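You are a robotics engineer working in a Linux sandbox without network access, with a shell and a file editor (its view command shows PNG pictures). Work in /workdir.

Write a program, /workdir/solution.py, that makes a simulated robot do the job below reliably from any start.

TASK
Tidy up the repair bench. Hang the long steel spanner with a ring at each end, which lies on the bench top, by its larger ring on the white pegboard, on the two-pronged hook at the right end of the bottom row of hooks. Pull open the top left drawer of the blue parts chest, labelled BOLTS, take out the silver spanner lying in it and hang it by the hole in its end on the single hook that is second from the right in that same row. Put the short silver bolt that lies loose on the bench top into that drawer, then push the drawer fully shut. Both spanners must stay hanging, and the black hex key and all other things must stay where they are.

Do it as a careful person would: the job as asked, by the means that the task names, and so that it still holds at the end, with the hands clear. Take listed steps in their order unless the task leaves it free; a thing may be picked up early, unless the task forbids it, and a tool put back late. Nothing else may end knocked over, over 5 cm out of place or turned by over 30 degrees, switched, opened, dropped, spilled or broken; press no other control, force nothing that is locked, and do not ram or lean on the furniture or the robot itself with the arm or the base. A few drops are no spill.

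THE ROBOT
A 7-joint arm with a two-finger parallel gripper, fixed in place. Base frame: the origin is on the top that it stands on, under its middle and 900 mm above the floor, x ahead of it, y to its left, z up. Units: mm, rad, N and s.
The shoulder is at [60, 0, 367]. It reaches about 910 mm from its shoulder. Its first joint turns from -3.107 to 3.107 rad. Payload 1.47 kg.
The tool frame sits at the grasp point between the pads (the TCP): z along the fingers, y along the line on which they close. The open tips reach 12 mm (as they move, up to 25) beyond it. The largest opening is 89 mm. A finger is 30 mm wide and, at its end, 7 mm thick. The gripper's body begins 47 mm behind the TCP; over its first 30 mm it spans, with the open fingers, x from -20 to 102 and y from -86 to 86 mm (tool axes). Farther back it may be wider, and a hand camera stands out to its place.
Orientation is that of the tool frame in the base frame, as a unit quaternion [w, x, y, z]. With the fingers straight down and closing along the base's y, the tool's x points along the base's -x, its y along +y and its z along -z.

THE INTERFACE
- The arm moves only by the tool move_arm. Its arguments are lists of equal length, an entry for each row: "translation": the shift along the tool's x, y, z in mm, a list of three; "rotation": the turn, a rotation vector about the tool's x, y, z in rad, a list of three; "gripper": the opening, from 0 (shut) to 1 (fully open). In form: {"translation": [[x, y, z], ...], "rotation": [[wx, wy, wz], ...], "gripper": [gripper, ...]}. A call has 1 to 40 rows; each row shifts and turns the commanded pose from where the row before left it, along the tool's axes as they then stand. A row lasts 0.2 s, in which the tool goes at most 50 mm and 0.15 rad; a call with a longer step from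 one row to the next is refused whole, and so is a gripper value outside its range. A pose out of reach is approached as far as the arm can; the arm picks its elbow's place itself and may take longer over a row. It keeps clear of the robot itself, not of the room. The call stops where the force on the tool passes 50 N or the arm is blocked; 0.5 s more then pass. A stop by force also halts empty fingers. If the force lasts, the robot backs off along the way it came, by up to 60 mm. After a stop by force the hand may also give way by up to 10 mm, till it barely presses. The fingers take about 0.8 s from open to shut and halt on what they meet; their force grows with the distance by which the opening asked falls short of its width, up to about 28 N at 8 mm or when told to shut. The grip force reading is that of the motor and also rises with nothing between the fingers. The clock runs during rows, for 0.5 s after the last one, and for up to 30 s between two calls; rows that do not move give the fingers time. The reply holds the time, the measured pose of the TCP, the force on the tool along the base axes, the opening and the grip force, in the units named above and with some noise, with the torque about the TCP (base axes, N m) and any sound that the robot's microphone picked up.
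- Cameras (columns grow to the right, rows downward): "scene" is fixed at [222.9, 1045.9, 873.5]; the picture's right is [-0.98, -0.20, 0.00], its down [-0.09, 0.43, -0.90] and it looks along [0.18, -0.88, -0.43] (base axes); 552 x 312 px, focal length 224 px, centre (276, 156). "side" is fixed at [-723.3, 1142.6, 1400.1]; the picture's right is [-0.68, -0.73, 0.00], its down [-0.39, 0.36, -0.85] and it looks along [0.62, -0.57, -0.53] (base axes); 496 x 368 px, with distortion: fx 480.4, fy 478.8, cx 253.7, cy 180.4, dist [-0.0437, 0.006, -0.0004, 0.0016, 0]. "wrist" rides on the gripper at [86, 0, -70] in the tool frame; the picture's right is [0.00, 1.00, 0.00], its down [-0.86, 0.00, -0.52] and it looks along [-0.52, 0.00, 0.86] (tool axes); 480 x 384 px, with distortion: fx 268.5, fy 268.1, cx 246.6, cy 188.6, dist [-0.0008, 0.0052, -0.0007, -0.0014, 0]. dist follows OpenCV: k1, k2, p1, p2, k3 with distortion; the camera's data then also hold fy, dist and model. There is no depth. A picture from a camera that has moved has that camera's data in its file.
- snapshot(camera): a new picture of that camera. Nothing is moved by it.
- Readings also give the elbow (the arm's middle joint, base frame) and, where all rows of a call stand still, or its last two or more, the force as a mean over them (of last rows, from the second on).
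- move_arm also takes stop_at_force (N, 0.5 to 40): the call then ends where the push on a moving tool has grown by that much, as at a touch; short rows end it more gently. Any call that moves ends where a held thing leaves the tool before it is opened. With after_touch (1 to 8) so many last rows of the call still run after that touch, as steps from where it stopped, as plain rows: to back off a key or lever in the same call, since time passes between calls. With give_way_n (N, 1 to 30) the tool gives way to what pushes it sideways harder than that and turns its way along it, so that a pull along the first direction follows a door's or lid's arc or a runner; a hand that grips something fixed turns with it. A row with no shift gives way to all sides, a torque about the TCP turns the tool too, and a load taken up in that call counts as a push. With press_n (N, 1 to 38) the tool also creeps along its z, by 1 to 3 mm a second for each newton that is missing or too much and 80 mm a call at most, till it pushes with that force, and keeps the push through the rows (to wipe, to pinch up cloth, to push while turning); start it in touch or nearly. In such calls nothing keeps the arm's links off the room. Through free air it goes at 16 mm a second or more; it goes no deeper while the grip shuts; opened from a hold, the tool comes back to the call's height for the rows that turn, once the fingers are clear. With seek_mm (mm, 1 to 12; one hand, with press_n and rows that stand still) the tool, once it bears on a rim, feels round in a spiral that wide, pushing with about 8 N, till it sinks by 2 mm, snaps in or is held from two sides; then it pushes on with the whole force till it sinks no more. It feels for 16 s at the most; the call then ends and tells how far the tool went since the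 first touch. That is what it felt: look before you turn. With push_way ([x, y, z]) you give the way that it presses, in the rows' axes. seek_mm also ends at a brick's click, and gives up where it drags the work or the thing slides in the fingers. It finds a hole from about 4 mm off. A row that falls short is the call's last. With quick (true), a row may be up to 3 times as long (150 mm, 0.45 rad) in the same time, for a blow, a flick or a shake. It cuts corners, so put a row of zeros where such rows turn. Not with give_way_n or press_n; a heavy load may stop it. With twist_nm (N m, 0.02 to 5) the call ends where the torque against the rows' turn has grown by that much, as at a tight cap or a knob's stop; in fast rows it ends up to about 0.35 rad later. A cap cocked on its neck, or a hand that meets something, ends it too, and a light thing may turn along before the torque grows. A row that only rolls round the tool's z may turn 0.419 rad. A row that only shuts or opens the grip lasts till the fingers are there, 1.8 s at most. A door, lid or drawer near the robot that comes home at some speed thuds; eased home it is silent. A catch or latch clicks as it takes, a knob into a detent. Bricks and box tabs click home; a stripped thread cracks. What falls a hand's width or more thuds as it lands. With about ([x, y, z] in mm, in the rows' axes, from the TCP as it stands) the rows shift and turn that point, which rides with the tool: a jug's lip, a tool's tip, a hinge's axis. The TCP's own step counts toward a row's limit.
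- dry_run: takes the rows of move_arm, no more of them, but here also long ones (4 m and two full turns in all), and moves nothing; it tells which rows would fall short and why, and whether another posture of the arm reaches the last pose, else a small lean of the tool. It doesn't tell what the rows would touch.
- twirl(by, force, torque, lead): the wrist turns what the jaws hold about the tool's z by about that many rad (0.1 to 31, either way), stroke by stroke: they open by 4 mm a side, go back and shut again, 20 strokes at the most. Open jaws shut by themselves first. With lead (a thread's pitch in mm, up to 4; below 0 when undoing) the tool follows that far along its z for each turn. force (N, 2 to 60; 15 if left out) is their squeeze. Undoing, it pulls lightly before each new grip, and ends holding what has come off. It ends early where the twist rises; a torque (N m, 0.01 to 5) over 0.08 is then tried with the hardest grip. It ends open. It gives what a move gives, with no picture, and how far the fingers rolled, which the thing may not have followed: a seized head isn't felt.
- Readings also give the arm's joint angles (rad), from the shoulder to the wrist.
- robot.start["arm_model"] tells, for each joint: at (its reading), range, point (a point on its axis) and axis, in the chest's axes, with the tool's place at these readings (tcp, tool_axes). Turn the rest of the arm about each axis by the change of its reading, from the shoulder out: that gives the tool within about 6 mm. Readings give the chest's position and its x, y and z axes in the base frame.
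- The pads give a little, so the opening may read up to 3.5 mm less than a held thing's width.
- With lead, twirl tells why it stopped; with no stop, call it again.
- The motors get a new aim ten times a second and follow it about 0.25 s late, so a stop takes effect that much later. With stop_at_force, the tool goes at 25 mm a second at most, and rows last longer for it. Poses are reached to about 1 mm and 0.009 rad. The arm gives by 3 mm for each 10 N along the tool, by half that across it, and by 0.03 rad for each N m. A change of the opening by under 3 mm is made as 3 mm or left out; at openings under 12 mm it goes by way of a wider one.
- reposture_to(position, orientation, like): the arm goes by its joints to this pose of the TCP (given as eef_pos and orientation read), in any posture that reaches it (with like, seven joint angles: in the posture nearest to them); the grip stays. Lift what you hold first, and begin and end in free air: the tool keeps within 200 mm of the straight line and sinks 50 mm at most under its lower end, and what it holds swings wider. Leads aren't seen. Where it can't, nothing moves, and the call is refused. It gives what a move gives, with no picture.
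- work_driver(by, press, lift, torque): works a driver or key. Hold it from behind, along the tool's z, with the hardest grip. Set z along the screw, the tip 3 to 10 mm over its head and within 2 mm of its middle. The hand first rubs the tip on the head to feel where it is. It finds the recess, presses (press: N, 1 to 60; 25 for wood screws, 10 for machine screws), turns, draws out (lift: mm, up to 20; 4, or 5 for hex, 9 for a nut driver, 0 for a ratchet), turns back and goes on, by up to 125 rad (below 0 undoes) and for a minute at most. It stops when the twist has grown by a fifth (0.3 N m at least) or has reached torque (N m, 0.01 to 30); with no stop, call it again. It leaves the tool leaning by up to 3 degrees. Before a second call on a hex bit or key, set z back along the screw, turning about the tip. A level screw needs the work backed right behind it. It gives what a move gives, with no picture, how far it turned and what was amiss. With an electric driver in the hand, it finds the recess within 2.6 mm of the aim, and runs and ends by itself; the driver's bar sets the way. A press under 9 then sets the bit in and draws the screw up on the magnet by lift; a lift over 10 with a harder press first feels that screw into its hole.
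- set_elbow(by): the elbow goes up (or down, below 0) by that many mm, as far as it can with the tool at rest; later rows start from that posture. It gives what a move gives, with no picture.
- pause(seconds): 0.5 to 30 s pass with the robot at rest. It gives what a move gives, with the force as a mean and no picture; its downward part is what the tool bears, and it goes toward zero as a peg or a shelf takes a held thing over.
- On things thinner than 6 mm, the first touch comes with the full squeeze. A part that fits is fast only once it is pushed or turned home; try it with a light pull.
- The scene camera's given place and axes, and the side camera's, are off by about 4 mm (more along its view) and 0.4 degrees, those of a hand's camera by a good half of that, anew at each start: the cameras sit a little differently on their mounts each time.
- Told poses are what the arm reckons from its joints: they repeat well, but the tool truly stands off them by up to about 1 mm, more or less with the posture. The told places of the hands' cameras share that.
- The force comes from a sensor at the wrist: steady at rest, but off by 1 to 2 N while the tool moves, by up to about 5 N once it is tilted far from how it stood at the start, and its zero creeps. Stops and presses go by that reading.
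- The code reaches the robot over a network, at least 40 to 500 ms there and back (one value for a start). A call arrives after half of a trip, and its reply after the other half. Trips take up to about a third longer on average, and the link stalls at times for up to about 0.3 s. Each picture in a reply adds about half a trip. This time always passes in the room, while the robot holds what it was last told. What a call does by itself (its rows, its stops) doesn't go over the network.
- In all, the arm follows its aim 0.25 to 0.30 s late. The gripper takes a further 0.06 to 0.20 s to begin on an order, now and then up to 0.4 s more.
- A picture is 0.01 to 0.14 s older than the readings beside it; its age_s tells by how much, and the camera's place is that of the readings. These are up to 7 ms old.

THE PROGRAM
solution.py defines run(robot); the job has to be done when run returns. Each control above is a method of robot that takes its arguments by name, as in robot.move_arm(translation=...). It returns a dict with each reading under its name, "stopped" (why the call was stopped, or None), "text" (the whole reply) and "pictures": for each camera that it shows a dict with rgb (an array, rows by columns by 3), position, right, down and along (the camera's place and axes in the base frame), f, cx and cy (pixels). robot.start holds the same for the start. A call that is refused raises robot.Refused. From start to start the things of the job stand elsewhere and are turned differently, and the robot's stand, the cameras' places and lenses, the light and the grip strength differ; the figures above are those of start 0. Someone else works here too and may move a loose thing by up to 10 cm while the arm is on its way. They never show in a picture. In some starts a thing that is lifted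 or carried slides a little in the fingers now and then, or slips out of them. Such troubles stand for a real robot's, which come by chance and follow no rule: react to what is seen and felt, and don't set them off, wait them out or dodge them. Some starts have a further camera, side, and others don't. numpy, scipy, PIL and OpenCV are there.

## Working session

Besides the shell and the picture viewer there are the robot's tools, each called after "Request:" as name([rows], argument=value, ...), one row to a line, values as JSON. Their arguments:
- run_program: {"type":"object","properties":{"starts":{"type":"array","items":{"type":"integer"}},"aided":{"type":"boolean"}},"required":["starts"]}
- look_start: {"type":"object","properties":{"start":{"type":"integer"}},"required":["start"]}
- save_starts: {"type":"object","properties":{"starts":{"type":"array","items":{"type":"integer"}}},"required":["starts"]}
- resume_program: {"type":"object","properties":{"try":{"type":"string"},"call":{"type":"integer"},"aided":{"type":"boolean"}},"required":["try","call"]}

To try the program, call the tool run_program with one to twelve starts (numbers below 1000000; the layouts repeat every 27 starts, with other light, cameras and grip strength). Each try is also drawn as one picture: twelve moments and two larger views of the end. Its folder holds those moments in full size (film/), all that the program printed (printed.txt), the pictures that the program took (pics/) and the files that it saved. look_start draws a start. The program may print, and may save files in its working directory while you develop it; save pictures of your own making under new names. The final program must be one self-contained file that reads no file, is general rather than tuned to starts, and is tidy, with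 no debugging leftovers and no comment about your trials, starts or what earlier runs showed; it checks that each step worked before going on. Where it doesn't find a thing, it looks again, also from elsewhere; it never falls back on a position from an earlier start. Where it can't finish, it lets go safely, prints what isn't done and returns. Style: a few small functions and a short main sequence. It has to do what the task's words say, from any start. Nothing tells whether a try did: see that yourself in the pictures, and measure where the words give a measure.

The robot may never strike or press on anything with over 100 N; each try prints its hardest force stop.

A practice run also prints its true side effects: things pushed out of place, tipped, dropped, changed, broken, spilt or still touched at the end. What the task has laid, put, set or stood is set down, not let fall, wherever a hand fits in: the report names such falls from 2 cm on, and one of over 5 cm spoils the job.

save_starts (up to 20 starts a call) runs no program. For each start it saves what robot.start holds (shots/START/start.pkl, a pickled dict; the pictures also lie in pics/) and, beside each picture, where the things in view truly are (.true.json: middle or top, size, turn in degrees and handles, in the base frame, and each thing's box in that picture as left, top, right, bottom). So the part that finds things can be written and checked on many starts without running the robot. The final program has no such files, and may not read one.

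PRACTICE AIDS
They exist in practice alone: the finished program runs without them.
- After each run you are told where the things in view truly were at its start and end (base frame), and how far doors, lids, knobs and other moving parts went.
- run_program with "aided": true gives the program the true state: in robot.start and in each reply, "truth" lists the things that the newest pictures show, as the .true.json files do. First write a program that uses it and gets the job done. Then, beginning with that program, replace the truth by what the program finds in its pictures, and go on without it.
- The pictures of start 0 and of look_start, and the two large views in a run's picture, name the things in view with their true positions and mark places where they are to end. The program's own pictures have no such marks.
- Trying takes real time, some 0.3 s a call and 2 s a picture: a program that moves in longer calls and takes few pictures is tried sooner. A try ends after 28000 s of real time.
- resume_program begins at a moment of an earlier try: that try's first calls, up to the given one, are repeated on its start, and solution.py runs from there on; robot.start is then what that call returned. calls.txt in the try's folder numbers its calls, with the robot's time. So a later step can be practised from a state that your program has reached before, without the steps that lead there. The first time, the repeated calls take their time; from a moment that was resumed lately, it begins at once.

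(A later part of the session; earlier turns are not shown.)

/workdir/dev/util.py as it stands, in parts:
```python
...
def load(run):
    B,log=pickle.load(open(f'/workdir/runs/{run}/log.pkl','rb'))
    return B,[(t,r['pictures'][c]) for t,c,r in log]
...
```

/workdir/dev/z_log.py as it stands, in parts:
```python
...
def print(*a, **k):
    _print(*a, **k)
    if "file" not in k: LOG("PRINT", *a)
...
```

```bash
cd /workdir; n=$(grep -n "the bolt slipped" runs/020_start53/dbg.txt | cut -d: -f1); sed -n "$((n-25)),\$p" runs/020_start53/dbg.txt | grep -v "truth 19\|truth spanner" | cut -c1-200
```

```text
148 440s follow<travel R [-160.7  -58.1  476.5] F [-0.4  0.5 -0.1] op 88.8 0.0 [0.1, -1.4, -0.4, 2.7, 0.4, 1.3, -1.1] 
149 442s follow<travel R [-113.  -185.2  384.9] F [-0.3  0.8 -0.1] op 88.8 0.1 [0.2, -1.5, -0.6, 2.7, -0.3, 1.6, -0.8] 
     truth axle bolt [-103.  -166.1    7.5] -121 0
   CAND bolt | [ -93.  -153.8    9. ] yaw 53.3 1.23 | [-18.9  30.9   9. ] yaw -93.3 0.77 | [3.  1.8 9. ] yaw 173.3 0.65
   FIT#86 <genexpr><search score 0.73 at [ -94.6 -152.9    9. ] yaw 60.4 d [-0.2  1.9  0. ] [0.  0.  7.1]
   FIT#87 <genexpr><search score 0.51 at [-112.5 -183.9    9. ] yaw -120.4 d [5.5 2.3 0. ] [0.  0.  6.2]
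151 448s follow<travel R [ -94.8 -186.7  203.6] F [-0.2  0.8  0. ] op 88.8 0.0 [0.4, -1.6, -1.1, 3.0, -1.1, 1.6, -0.1] 
152 450s follow<travel R [-106.1 -173.3  156. ] F [-0.4  0.9  0.2] op 88.8 0.0 [0.4, -1.5, -1.3, 3.1, -1.3, 1.5, 0.1] 
     truth axle bolt [-103.  -166.1    7.5] -121 0
   FIT#88 <genexpr><straddle score 0.72 at [ -95.7 -153.6    9. ] yaw 62.1 d [-1.2  0.6  0. ] [0.  0.  1.6]
   FIT#89 <genexpr><straddle score 0.42 at [-112.  -183.2    9. ] yaw -110.5 d [ 4.6 -0.2  0. ] [0.  0.  9.1]
154 452s grip<straddle 1 [-105.8 -173.5  155.8] F [-0.4  1.   0.2] op 28.8 0.1  
155 457s move<go 9 [-106.9 -173.8   60.3] F [-0.2  0.8  0. ] op 28.8 0.0  
     truth axle bolt [-103.  -166.1    7.5] -121 0
   FIT#90 see_again<straddle score 0.52 at [ -97.  -153.5    9. ] yaw 60.2 d [-0.5  1.2  0. ] [ 0.   0.  -1.9]
157 460s move<touch 3 [-108.7 -172.9   32.6] F [-0.2  0.9  0.1] op 28.8 0.1  
158 463s move<touch 17 [-108.3 -173.3   23.6] F [-0.2  0.9  0. ] op 28.8 0.1  stopped in row 11: the force on the tool changed by as much as was asked; t
   TOUCH straddle<pick_up 2.1
159 465s move<straddle 2 [-108.5 -173.3   24.6] F [-0.3  0.8  0.1] op 28.8 0.0  
160 466s grip<close_on 1 [-108.4 -173.3   24.5] F [-0.2  0.9  0. ] op 10.0 27.8  
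161 472s move<go 7 [-107.1 -173.9  155.8] F [-0.2  0.6 -0.1] op 10.0 27.6  
162 482s follow<travel R [-100.7 -292.6  174.5] F [-0.1  1.1  0.3] op 0.0 22.7 [0.2, -1.0, -1.1, 2.9, -1.0, 1.5, 0.3] the held thing left the tool; the commanded pose is now the measured one heard: th
PRINT Trouble: the bolt slipped out of the fingers
163 484s follow<travel R [-144.2 -229.3  172.5] F [-0.3  0.8  0.2] op 0.0 23.1 [0.2, -1.1, -1.1, 3.0, -0.8, 1.4, -0.1] 
164 486s follow<travel R [-113.  -185.3  385.2] F [-0.4  0.6 -0.3] op 0.0 22.6 [0.3, -1.5, -0.6, 2.7, -0.4, 1.7, -0.7] 
165 488s grip<look_at 1 [-113.3 -185.5  384.9] F [-0.2  0.4 -0.2] op 88.8 0.0  
     truth axle bolt [  -5.3 -219.6    3.5] 207 167
   CAND bolt | [   9.5 -213.2    9. ] yaw 26.7 1.20 | [-18.9  61.1   9. ] yaw 93.3 0.75 | [5.  3.8 9. ] yaw 173.3 0.67
   FIT#91 <genexpr><search score 0.68 at [  10.  -213.3    9. ] yaw 25.6 d [ 0.4 -0.3  0. ] [ 0.   0.  -1.1]
   FIT#92 <genexpr><search score 0.52 at [ -26.4 -221.1    9. ] yaw -155.3 d [ 5.4 -9.1  0. ] [ 0.  0. -2.]
167 496s follow<travel R [ -35.1 -355.9  287.4] F [-0.   1.   0.1] op 88.8 0.1 [0.2, -1.0, -1.0, 2.5, -0.9, 1.7, -0.4] 
168 498s follow<travel R [ -10.6 -222.9  155.5] F [-0.   0.8  0.1] op 88.4 0.1 [0.3, -0.6, -1.2, 2.9, -0.9, 0.8, 0.3] 
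     truth axle bolt [  -5.3 -219.6    3.5] 207 167
   FIT#93 <genexpr><straddle score 0.84 at [   7.2 -212.8    9. ] yaw 26.4 d [-2.3  1.7  0. ] [0.  0.  0.8]
   FIT#94 <genexpr><straddle score 0.58 at [ -23.1 -227.9    9. ] yaw -153.6 d [ 5.9 -1.2  0. ] [0.  0.  0.9]
170 500s grip<straddle 1 [ -10.6 -223.1  155.6] F [-0.1  1.   0. ] op 28.8 0.1  
171 505s move<go 9 [ -13.6 -223.5   61.1] F [-0.2  0.6  0. ] op 28.8 0.0  
     truth axle bolt [  -5.3 -219.6    3.5] 207 167
   FIT#95 see_again<straddle score 0.69 at [   7.  -212.8    9. ] yaw 25.9 d [-0.3  0.1  0. ] [ 0.   0.  -0.5]
173 508s move<touch 3 [ -14.3 -223.1   31.8] F [-0.3  1.   0. ] op 28.8 0.1  
174 511s move<touch 17 [ -13.4 -222.7   23.6] F [-0.1  1.   0.5] op 28.8 0.0  stopped in row 12: the force on the tool changed by as much as was asked; t
   TOUCH straddle<pick_up 2.1
175 513s move<straddle 2 [ -13.7 -222.7   24.5] F [-0.2  0.9 -0.1] op 28.8 0.1  
176 514s grip<close_on 1 [ -13.7 -222.7   24.4] F [-0.4  0.8  0. ] op 10.0 27.8  
177 521s move<go 7 [ -13.2 -222.7  156.2] F [-0.4  0.7 -0.2] op 10.0 27.5  
178 528s move<follow 6 [  62.5 -295.1  192.3] F [-0.5  0.6 -0.2] op 10.0 28.1  
179 531s move<follow 11 [ 193.2 -191.6  424.4] F [-0.6  0.6 -0.3] op 10.0 28.1  
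180 533s move<follow 6 [100.3 -63.8 432.6] F [-0.4  0.5 -0.1] op 10.0 28.2  
181 539s move<touch 10 [100.5 -65.  310.6] F [-0.4  0.6  0.1] op 10.0 28.1  
182 542s move<touch 17 [100.1 -63.6 304.5] F [-0.6  0.4  0.6] op 10.0 28.1  stopped in row 10: the force on the tool changed by as much as was asked; t
   TOUCH let_down<set_down -0.8
183 544s grip<release 1 [100.8 -64.7 304.6] F [-0.7  0.6  0.3] op 21.6 0.2  
184 550s move<go 7 [ 99.1 -64.8 433.6] F [-0.4  0.6  0.2] op 21.6 0.0  
185 554s move<follow 11 [ 84.  -98.5 451. ] F [-0.3  0.4  0. ] op 21.6 0.0  
186 557s move<follow 11 [  72.2 -106.7  442.5] F [-0.4  0.4  0.1] op 21.6 0.0  
187 559s grip<look_at 1 [  72.2 -106.8  442.6] F [-0.4  0.3  0.2] op 88.8 0.0  
     truth axle bolt [105.3 -72.9 283.5] 120 167
   CAND bolt | [ 96.4 -54.9 287. ] yaw 120.0 0.46 | [177.2  20.  287. ] yaw 0.0 0.32 | [ 19.1  25.1 287. ] yaw 93.3 0.30
   FIT#96 <genexpr><search score 0.66 at [ 94.3 -51.8 287. ] yaw 118.9 d [3.8 0.3 0. ] [ 0.   0.  -1.1]
   FIT#97 <genexpr><search score 0.72 at [112.3 -84.5 287. ] yaw -60.7 d [ 3.3 -1.1  0. ] [ 0.   0.  -0.7]
189 564s move<follow 16 [ 102.2 -181.6  402.3] F [-0.4  0.2  0.1] op 88.8 0.0  
190 567s move<follow 11 [ 103.1 -218.3  380.3] F [-0.3  0.1  0.1] op 88.8 0.1  
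191 569s move<go 2 [ 103.2 -218.3  380.4] F [-0.3  0.1  0. ] op 88.8 0.0  
     truth axle bolt [105.3 -72.9 283.5] 120 167
   FIT#98 see_drawer<slide_drawer score 0.98 at [   0.3 -120.1    0. ] yaw 0.0 d [  0.3 -60.1   0. ] [0. 0. 0.]
193 571s move<go 2 [ 104.1 -218.2  380.5] F [-0.1  0.1  0. ] op 44.8 0.1  
194 576s move<slide_drawer 12 [ 104.6 -153.3  303.6] F [-0.4 -0.1  0.1] op 44.8 0.1  
195 578s grip<slide_drawer 1 [ 104.9 -153.3  303.7] F [1.  0.3 0. ] op 18.0 27.9  
196 583s move<slide_drawer 9 [104.5 -41.7 303.8] F [ 2.5 -0.6 -0.1] op 18.0 27.8  
197 587s move<slide_drawer 24 [104.8 -33.1 303.5] F [-0.6 -1.6  0.9] op 18.0 27.8  stopped in row 15: the force on the tool changed by as much as was asked; t
198 589s grip<slide_drawer 1 [104.8 -33.1 303.5] F [-0.6  0.1  0. ] op 45.2 0.0  
199 594s move<go 5 [104.2 -97.7 380.2] F [-0.4  0.2 -0.1] op 45.2 0.0  
200 596s move<go 2 [104.3 -97.6 380. ] F [-0.4  0.2  0. ] op 88.8 0.0  
     truth axle bolt [105.   47.3 283.5] 120 167
   FIT#99 see_drawer<slide_drawer score 0.78 at [432.4 -35.    1.4] yaw -45.1 d [ 0.  -0.1 -0.1] [0. 0. 0.]
   FIT#100 see_drawer<slide_drawer score 1.00 at [ 0.  -0.4  0. ] yaw 0.0 d [ 0.  59.6  0. ] [0. 0. 0.]
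PRINT The bench is tidy.
cpu 114.510278682
```

```bash
cd /workdir; sed -n 120,150p runs/020_start53/dbg.txt | grep -v "truth 19\|truth axle" | cut -c1-200; python - <<'E'
import pickle
S=pickle.load(open('/workdir/runs/020_start53/log.pkl','rb'))
for c in S['calls']:
    if c[0] in (79,80): print(c[0],{k:(v if k!='translation' and k!='rotation' and k!='gripper' else len(v)) for k,v in c[3].items()},c[4]['text'][:1200])
E
```

```text
     truth spanner [108.8 -39.7 282.5] -119 1
   FIT#28 <genexpr><straddle score 0.81 at [145.5  29.4 283. ] yaw 61.5 d [2.1 1.2 0. ] [0.  0.  0.8]
   FIT#29 <genexpr><straddle score 0.59 at [  72.2 -101.9  283. ] yaw -119.8 d [-1.4 -1.   0. ] [ 0.   0.  -0.6]
71 209s grip<straddle 1 [ 94.4 -64.2 434.7] F [-0.3  1.   0.2] op 26.4 0.1  
72 214s move<go 9 [ 99.5 -57.5 339.1] F [-0.1  0.8  0.4] op 26.0 0.0  
     truth spanner [108.8 -39.7 282.5] -119 1
   FIT#30 see_again<straddle score 0.58 at [143.9  29.7 283. ] yaw 61.8 d [-0.5  1.6  0. ] [0.  0.  0.3]
74 217s move<touch 3 [ 98.5 -54.7 311.7] F [-0.2  0.9  0.4] op 26.0 0.1  
75 220s move<touch 17 [ 98.4 -54.1 304.7] F [-0.7  0.8  1.1] op 26.0 0.0  stopped in row 11: the force on the tool changed by as much as was asked; t
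   TOUCH straddle<pick_up 0.1
76 221s move<straddle 2 [ 98.4 -54.4 305.7] F [-0.4  0.8  0.4] op 26.0 0.0  
77 223s grip<close_on 1 [ 98.3 -54.4 305.6] F [-0.2  0.6  0.3] op 14.4 27.9  
78 232s move<go 39 [ 34.1  25.4 391.7] F [-0.   0.7 -0.4] op 13.6 28.0  
79 233s move<touch 2 [ 36.1  24.7 391.6] F [-0.3  0.8 -0.4] op 13.6 27.8  
80 235s move<touch 17 [ 34.5  25.3 388.6] F [-0.2  0.6  1.7] op 0.0 21.1  stopped in row 8: the force on the tool passed its limit at 50 N (the readi
81 245s move<go 10 [-92.8 -75.  486.5] F [-0.4  0.8  0. ] op 0.0 21.2  
PRINT Trouble: the silver spanner slipped out of the fingers
82 248s follow<travel R [ 135.  -106.3  442.9] F [-0.5  0.6  0.3] op 0.0 20.9 [-0.1, 0.0, -0.5, 1.7, 0.3, 1.7, -2.2] 
83 251s grip<look_at 1 [ 135.5 -107.2  442.8] F [-0.4  0.6  0.1] op 88.8 0.0  
     truth spanner [ 20.9  26.5 360.5] 0 0
   CAND silver spanner | [186.9  18.  283. ] yaw 0.0 0.41 | [  27.1 -108.   283. ] yaw 180.0 0.26 | [ 132.3 -105.5  283. ] yaw -47.8 0.13
   FIT#31 <genexpr><search score 0.30 at [183.1  27.1 283. ] yaw -4.0 d [-3.8  9.1  0. ] [ 0.  0. -4.]
   FIT#32 <genexpr><search score 0.32 at [ 28.   27.1 283. ] yaw -175.8 d [ 9.1 -9.1  0. ] [0.  0.  4.2]
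   FIT#33 <genexpr><search score 0.25 at [  28.  -104.7  283. ] yaw 170.9 d [-0.9 -3.3  0. ] [ 0.   0.  -9.1]
   FIT#34 <genexpr><search score 0.21 at [ 184.5 -104.1  283. ] yaw 8.8 d [7.6 3.9 0. ] [0.  0.  8.8]
   FIT#35 <genexpr><search score 0.08 at [ 127.2 -105.5  283. ] yaw -50.3 d [-3.4 -3.8  0. ] [ 0.   0.  -2.5]
79 {'translation': 2, 'rotation': 2, 'gripper': 2, 'stop_at_force': 8} time_s: 233.0
eef_pos: [475.4, -43.1, 393.1]
orientation: [-0.031, 0.381, 0.924, 0.016]
contact_force: [0.4, 0.8, -0.4]
torque: [-0.12, 0.06, 0.0]
opening: 13.6
finger_force: 27.8
joint angles: [0.23, -0.175, -0.33, 2.019, -0.007, 1.339, -2.45]
elbow: [62.0, -17.2, 664.0]
joints allow a turn about the tool's z of: [5.585, -0.698]
chest position: [0.0, -0.0, 367.0]
chest axes: [[1.0, 0.0, 0.0], [0.0, 1.0, 0.0], [0.0, 0.0, 1.0]]
80 {'translation': 17, 'rotation': 17, 'gripper': 17, 'stop_at_force': 4} time_s: 235.4
eef_pos: [474.7, -41.5, 390.1]
orientation: [-0.03, 0.386, 0.922, 0.012]
contact_force: [0.3, 0.6, 1.7]
torque: [-0.12, 0.06, 0.01]
opening: 0.0
finger_force: 21.1
joint angles: [0.23, -0.176, -0.323, 2.03, -0.016, 1.33, -2.433]
elbow: [61.0, -17.1, 664.0]
joints allow a turn about the tool's z of: [5.585, -0.698]
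chest position: [0.0, -0.0, 367.0]
chest axes: [[1.0, 0.0, 0.0], [0.0, 1.0, 0.0], [0.0, 0.0, 1.0]]
stops so far: 1, the hardest at 50 N
stopped in row 8: the force on the tool passed its limit at 50 N (the readings are from after the stop); the commanded pose is now the measured one
```

```bash
cd /workdir; for a in "56 landed 14 3" "60 landed 16 3" "50 missed 32 22"; do set -- $a; f=runs/020_start$1/dbg.txt; n=$(grep -n "PRINT.*$2" $f | head -1 | cut -d: -f1); echo "== $1"; sed -n "$((n-$3)),$((n+$4))p" $f | grep -v "truth axle\|follow<" | cut -c1-170; done
```

```text
== 56
     truth 19 mm ring spanner [ -37.4 -200.9    3. ] -1 90
   FIT#5 <genexpr><straddle score 0.66 at [ -39.2 -278.7    3. ] yaw -91.5 d [ 2.5 -2.1  0. ] [ 0.   0.  -1.3]
   FIT#6 <genexpr><straddle score 0.65 at [ -34.6 -119.1    3. ] yaw 88.1 d [-1.8 -2.   0. ] [ 0.   0.  -1.7]
10 36s grip<straddle 1 [ -36.9 -196.1  155.4] F [-0.  -0.1  0.1] op 32.0 0.0  
11 40s move<go 9 [ -37.2 -198.9   61.1] F [0.1 0.1 0. ] op 32.0 0.1  
     truth 19 mm ring spanner [ -37.4 -200.9    3. ] -1 90
   FIT#7 see_again<straddle score 0.69 at [ -39.  -280.6    3. ] yaw -91.4 d [1.9 0.2 0. ] [0.  0.  0.1]
13 44s move<touch 3 [ -36.7 -200.9   32. ] F [0.3 0.1 0.1] op 32.0 0.0  
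14 45s move<touch 17 [ -36.8 -200.9   30.7] F [0.  0.1 0.7] op 32.0 0.2  stopped in row 5: the force on the tool changed by as much as was asked; th
   TOUCH straddle<pick_up -5.1
PRINT Trouble: a finger landed on something beside the ring spanner
15 51s move<go 6 [ -37.1 -198.7  155.7] F [ 0.3 -0.   0. ] op 32.0 0.1  
16 55s move<follow 11 [-114.2 -184.9  384.5] F [0.1 0.1 0.2] op 32.0 0.0  
17 57s grip<look_at 1 [-114.2 -185.   384.5] F [0.3 0.1 0.2] op 88.8 0.0  
== 60
   CAND silver spanner | [ 29.1 -62.  283. ] yaw 180.0 0.72 | [ 25.1  20.  283. ] yaw 180.0 0.37 | [  27.1 -106.   283. ] yaw 180.0 0.26
   FIT#26 <genexpr><search score 0.87 at [ 29.8 -63.  283. ] yaw -179.7 d [-0.7  1.   0. ] [0.  0.  0.3]
   FIT#27 <genexpr><search score 0.49 at [178.6 -65.9 283. ] yaw -2.5 d [-0.3 -3.9  0. ] [ 0.   0.  -2.5]
71 193s move<follow 6 [ 103.2 -104.9  448.4] F [0.1 0.3 0.1] op 88.8 0.1  
     truth 19 mm ring spanner [ 47.6 138.7 634. ] 177 2
     truth spanner [105.6 -63.1 284. ] 0 1
   FIT#28 straddle<pick_up score 0.61 at [ 28.8 -67.5 283. ] yaw -178.7 d [1.  4.5 0. ] [0. 0. 1.]
76 200s grip<straddle 1 [ 90.3 -63.1 421.1] F [0.1 0.  0.1] op 88.8 0.1  
77 205s move<go 9 [ 90.1 -66.  326.5] F [0.2 0.1 0.1] op 88.8 0.0  
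78 207s move<touch 3 [ 90.  -66.  298.7] F [ 0.5 -0.1 -0.1] op 88.8 0.0  
79 210s move<touch 18 [ 89.  -65.8 295.6] F [ 1.3 -0.3  6.4] op 80.0 4.9  stopped in row 10: the force on the tool changed by as much as was asked; t
   TOUCH straddle<pick_up -4.1
PRINT Trouble: a finger landed on something beside the silver spanner
80 216s move<go 7 [ 90.2 -66.7 418.6] F [ 0.4 -0.2 -0.3] op 88.3 0.1  
81 219s move<follow 6 [ 99.8 -75.5 442.1] F [ 0.4 -0.1 -0.5] op 88.3 0.0  
== 50
   FIT#21 <genexpr><straddle score 0.71 at [ -23.9 -308.3    3. ] yaw -113.6 d [-2.6  1.3  0. ] [0.  0.  0.2]
   FIT#22 <genexpr><straddle score 0.68 at [  39.5 -163.     3. ] yaw 66.7 d [ 2.1 -0.4  0. ] [0.  0.  0.6]
67 182s grip<straddle 1 [  -5.5 -263.2  155.6] F [0.2 0.2 0. ] op 31.7 0.1  
68 186s move<go 9 [   4.5 -242.8   62.1] F [0.1 0.2 0.1] op 31.7 0.0  
     truth 19 mm ring spanner [   7.  -235.5    3. ] -24 90
     truth spanner [104.7  54.4 284. ] 0 1
   FIT#23 see_again<straddle score 0.59 at [ -23.3 -308.5    3. ] yaw -113.5 d [-0.1  0.6  0. ] [0.  0.  0.2]
70 189s move<touch 3 [   7.6 -238.6   34.9] F [0.2 0.1 0. ] op 31.7 0.0  
71 192s move<touch 18 [   8.5 -236.9   26.7] F [0.1 0.4 0.5] op 31.7 0.1  stopped in row 12: the force on the tool changed by as much as was asked; t
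   TOUCH straddle<pick_up 1.4
72 193s move<straddle 2 [   8.5 -236.9   27.9] F [0.1 0.3 0. ] op 31.7 0.1  
73 194s grip<close_on 1 [   8.5 -236.9   27.9] F [0.3 0.1 0. ] op 12.0 27.3  
74 198s move<go 16 [ -30.6 -386.5   34.6] F [ 0.2  0.4 -1.2] op 12.0 27.6  
75 199s move<touch 2 [ -30.  -388.    35.1] F [ 0.2  0.2 -1.1] op 12.0 28.1  
76 202s move<touch 18 [ -30.  -386.3   27.1] F [0.3 0.4 0.5] op 12.0 28.0  stopped in row 12: the force on the tool changed by as much as was asked; t
   TOUCH let_down<lay_at_edge 1.1
77 203s grip<release 1 [ -30.  -386.3   27.2] F [0.1 0.5 0.6] op 24.4 0.1  
78 212s move<go 10 [ -30.7 -254.4  129.3] F [0.2 0.5 0.2] op 24.4 0.2  
81 218s move<go 8 [ -30.4 -394.4   60.2] F [0.4 0.4 0.2] op 24.4 0.1  
     truth 19 mm ring spanner [ -31.6 -385.6    2. ] -1 91
     truth spanner [104.7  54.4 284. ] 0 1
   FIT#24 see_again<take_deeply score 0.56 at [ -30.4 -464.5    3. ] yaw -90.3 d [-0.5 -0.4  0. ] [ 0.   0.  -0.3]
   FIT#25 score<shows_smaller_ring score 0.59 at [ -29.7 -464.4    3. ] yaw -90.3 d [-0.1  0.7  0. ] [-0. -0.  0.]
   FIT#26 score<shows_smaller_ring score 0.66 at [ -30.7 -463.9    3. ] yaw -90.3 d [-0.6 -0.3  0. ] [-0. -0.  0.]
83 221s move<take_deeply 3 [ -30.1 -409.    41.1] F [0.6 0.2 0. ] op 24.4 0.1  
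84 224s move<take_deeply 13 [ -30.1 -423.9    9.4] F [0.6 0.4 0.1] op 24.4 0.0  
85 226s grip<close_on 1 [ -29.5 -423.1    9.4] F [0.5 0.4 0. ] op 0.0 21.4  
86 227s grip<close_on 1 [ -29.5 -423.1    9.3] F [ 0.5  0.4 -0.2] op 26.0 0.0  
PRINT Trouble: the fingers missed the ring spanner
87 236s move<go 11 [ -31.1 -254.9  121.7] F [ 0.5  0.1 -0.1] op 26.0 0.1  
89 240s grip<look_at 1 [-112.9 -115.1  384.6] F [ 0.5  0.4 -0.3] op 88.9 0.0  
     truth 19 mm ring spanner [ -39.2 -309.3    3. ] -1 90
     truth spanner [104.7  54.4 284. ] 0 1
   CAND ring spanner | [ -36.3 -230.5    3. ] yaw 88.8 0.99 | [161.2  14.2   3. ] yaw 172.6 0.53 | [276.8  14.2   3. ] yaw 7.4 0.51
   FIT#27 <genexpr><search score 0.52 at [ -34.9 -225.6    3. ] yaw 88.4 d [ 5.  -1.3  0. ] [ 0.   0.  -0.4]
   FIT#28 <genexpr><search score 0.53 at [ -39.2 -386.8    3. ] yaw -91.3 d [-2.7  0.4  0. ] [ 0.   0.  -0.1]
     truth 19 mm ring spanner [ -39.2 -309.3    3. ] -1 90
     truth spanner [104.7  54.4 284. ] 0 1
   FIT#29 <genexpr><straddle score 0.62 at [ -37.8 -229.9    3. ] yaw 89.4 d [-4.4  2.8  0. ] [0. 0. 1.]
   FIT#30 <genexpr><straddle score 0.61 at [ -39.2 -388.5    3. ] yaw -90.5 d [4.  0.3 0. ] [0.  0.  1.1]
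PRINT Trouble: the ring spanner does not lie as it seemed to
     truth 19 mm ring spanner [ -39.2 -309.3    3. ] -1 90
     truth spanner [104.7  54.4 284. ] 0 1
   CAND ring spanner | [ -41.7 -389.5    3. ] yaw -91.2 1.24 | [163.2  16.2   3. ] yaw 172.6 0.50 | [276.8  14.2   3. ] yaw 7.4 0.49
```

```bash
cd /workdir && wc -l final.py solution.py dev/p_*.py && grep -h shows_smaller_ring runs/020_*/dbg.txt | head -40
```

```text
  1336 final.py
  1410 solution.py
   146 dev/p_arm.py
   138 dev/p_bot.py
    86 dev/p_find.py
   209 dev/p_grasp.py
   104 dev/p_head.py
   438 dev/p_task.py
   124 dev/p_things.py
    91 dev/p_vis.py
  4082 total
   FIT#9 score<shows_smaller_ring score 0.61 at [ -30.7 -465.     3. ] yaw -89.8 d [ 1.  -0.8  0. ] [ 0.  0. -0.]
   FIT#10 score<shows_smaller_ring score 0.67 at [ -30.  -463.6    3. ] yaw -89.8 d [-0.4 -0.1  0. ] [ 0.  0. -0.]
   FIT#27 score<shows_smaller_ring score 0.58 at [ -30.5 -464.9    3. ] yaw -89.7 d [ 0.9 -0.6  0. ] [ 0.  0. -0.]
   FIT#28 score<shows_smaller_ring score 0.65 at [ -30.1 -463.5    3. ] yaw -89.7 d [-0.5 -0.2  0. ] [ 0.  0. -0.]
   FIT#9 score<shows_smaller_ring score 0.56 at [ -29.3 -464.     3. ] yaw -90.3 d [0.1 0.8 0. ] [0. 0. 0.]
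   FIT#10 score<shows_smaller_ring score 0.59 at [ -30.4 -463.3    3. ] yaw -90.3 d [-0.6 -0.2  0. ] [0. 0. 0.]
   FIT#17 score<shows_smaller_ring score 0.57 at [ -29.8 -464.7    3. ] yaw -90.1 d [-0.1  0.7  0. ] [ 0.  0. -0.]
   FIT#18 score<shows_smaller_ring score 0.63 at [ -30.9 -464.1    3. ] yaw -90.1 d [-0.7 -0.4  0. ] [ 0.  0. -0.]
   FIT#25 score<shows_smaller_ring score 0.59 at [ -29.7 -464.4    3. ] yaw -90.3 d [-0.1  0.7  0. ] [-0. -0.  0.]
   FIT#26 score<shows_smaller_ring score 0.66 at [ -30.7 -463.9    3. ] yaw -90.3 d [-0.6 -0.3  0. ] [-0. -0.  0.]
   FIT#37 score<shows_smaller_ring score 0.57 at [ -29.5 -464.6    3. ] yaw -90.2 d [-0.1  0.8 -0. ] [ 0. -0.  0.]
   FIT#38 score<shows_smaller_ring score 0.59 at [ -30.7 -464.2    3. ] yaw -90.2 d [-0.6 -0.4 -0. ] [ 0. -0.  0.]
   FIT#9 score<shows_smaller_ring score 0.65 at [ -30.4 -465.3    3. ] yaw -90.4 d [ 0.8 -0.5  0. ] [0. 0. 0.]
   FIT#10 score<shows_smaller_ring score 0.69 at [ -29.4 -464.     3. ] yaw -90.4 d [-0.5  0.4  0. ] [0. 0. 0.]
   FIT#9 score<shows_smaller_ring score 0.56 at [ -29.2 -462.9    3. ] yaw -89.7 d [-0.9  0.8  0. ] [0. 0. 0.]
   FIT#10 score<shows_smaller_ring score 0.61 at [ -30.1 -463.1    3. ] yaw -89.7 d [-0.7 -0.2  0. ] [0. 0. 0.]
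   FIT#14 score<shows_smaller_ring score 0.60 at [ -30.  -465.6    3. ] yaw -89.8 d [ 1.1 -0.1  0. ] [ 0.  0. -0.]
   FIT#15 score<shows_smaller_ring score 0.70 at [ -29.6 -464.     3. ] yaw -89.8 d [-0.6  0.3  0. ] [ 0.  0. -0.]
   FIT#14 score<shows_smaller_ring score 0.61 at [ -30.1 -464.9    3. ] yaw -89.4 d [ 0.5 -1.4  0. ] [ 0.  0. -0.]
   FIT#15 score<shows_smaller_ring score 0.61 at [ -29.2 -463.7    3. ] yaw -89.4 d [-0.6 -0.5  0. ] [ 0.  0. -0.]
   FIT#14 score<shows_smaller_ring score 0.60 at [ -30.8 -464.5    3. ] yaw -90.0 d [ 0.5 -1.   0. ] [ 0.  0. -0.]
   FIT#15 score<shows_smaller_ring score 0.64 at [ -30.1 -463.3    3. ] yaw -90.0 d [-0.6 -0.2  0. ] [ 0.  0. -0.]
   FIT#9 score<shows_smaller_ring score 0.54 at [ -43.4 -466.2    3. ] yaw -90.0 d [0.9 0.5 0. ] [0. 0. 0.]
   FIT#10 score<shows_smaller_ring score 0.68 at [ -43.9 -464.8    3. ] yaw -90.0 d [-0.6 -0.   0. ] [0. 0. 0.]
   FIT#9 score<shows_smaller_ring score 0.58 at [ -29.7 -463.3    3. ] yaw -90.0 d [0.6 0.6 0. ] [ 0. -0. -0.]
   FIT#10 score<shows_smaller_ring score 0.65 at [ -30.2 -462.3    3. ] yaw -90.0 d [-0.4  0.1  0. ] [ 0. -0. -0.]
   FIT#9 score<shows_smaller_ring score 0.54 at [ -28.7 -464.6    3. ] yaw -89.4 d [0.3 0.8 0. ] [0. 0. 0.]
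   FIT#10 score<shows_smaller_ring score 0.65 at [ -29.7 -463.6    3. ] yaw -89.4 d [-0.7 -0.2  0. ] [0. 0. 0.]
```

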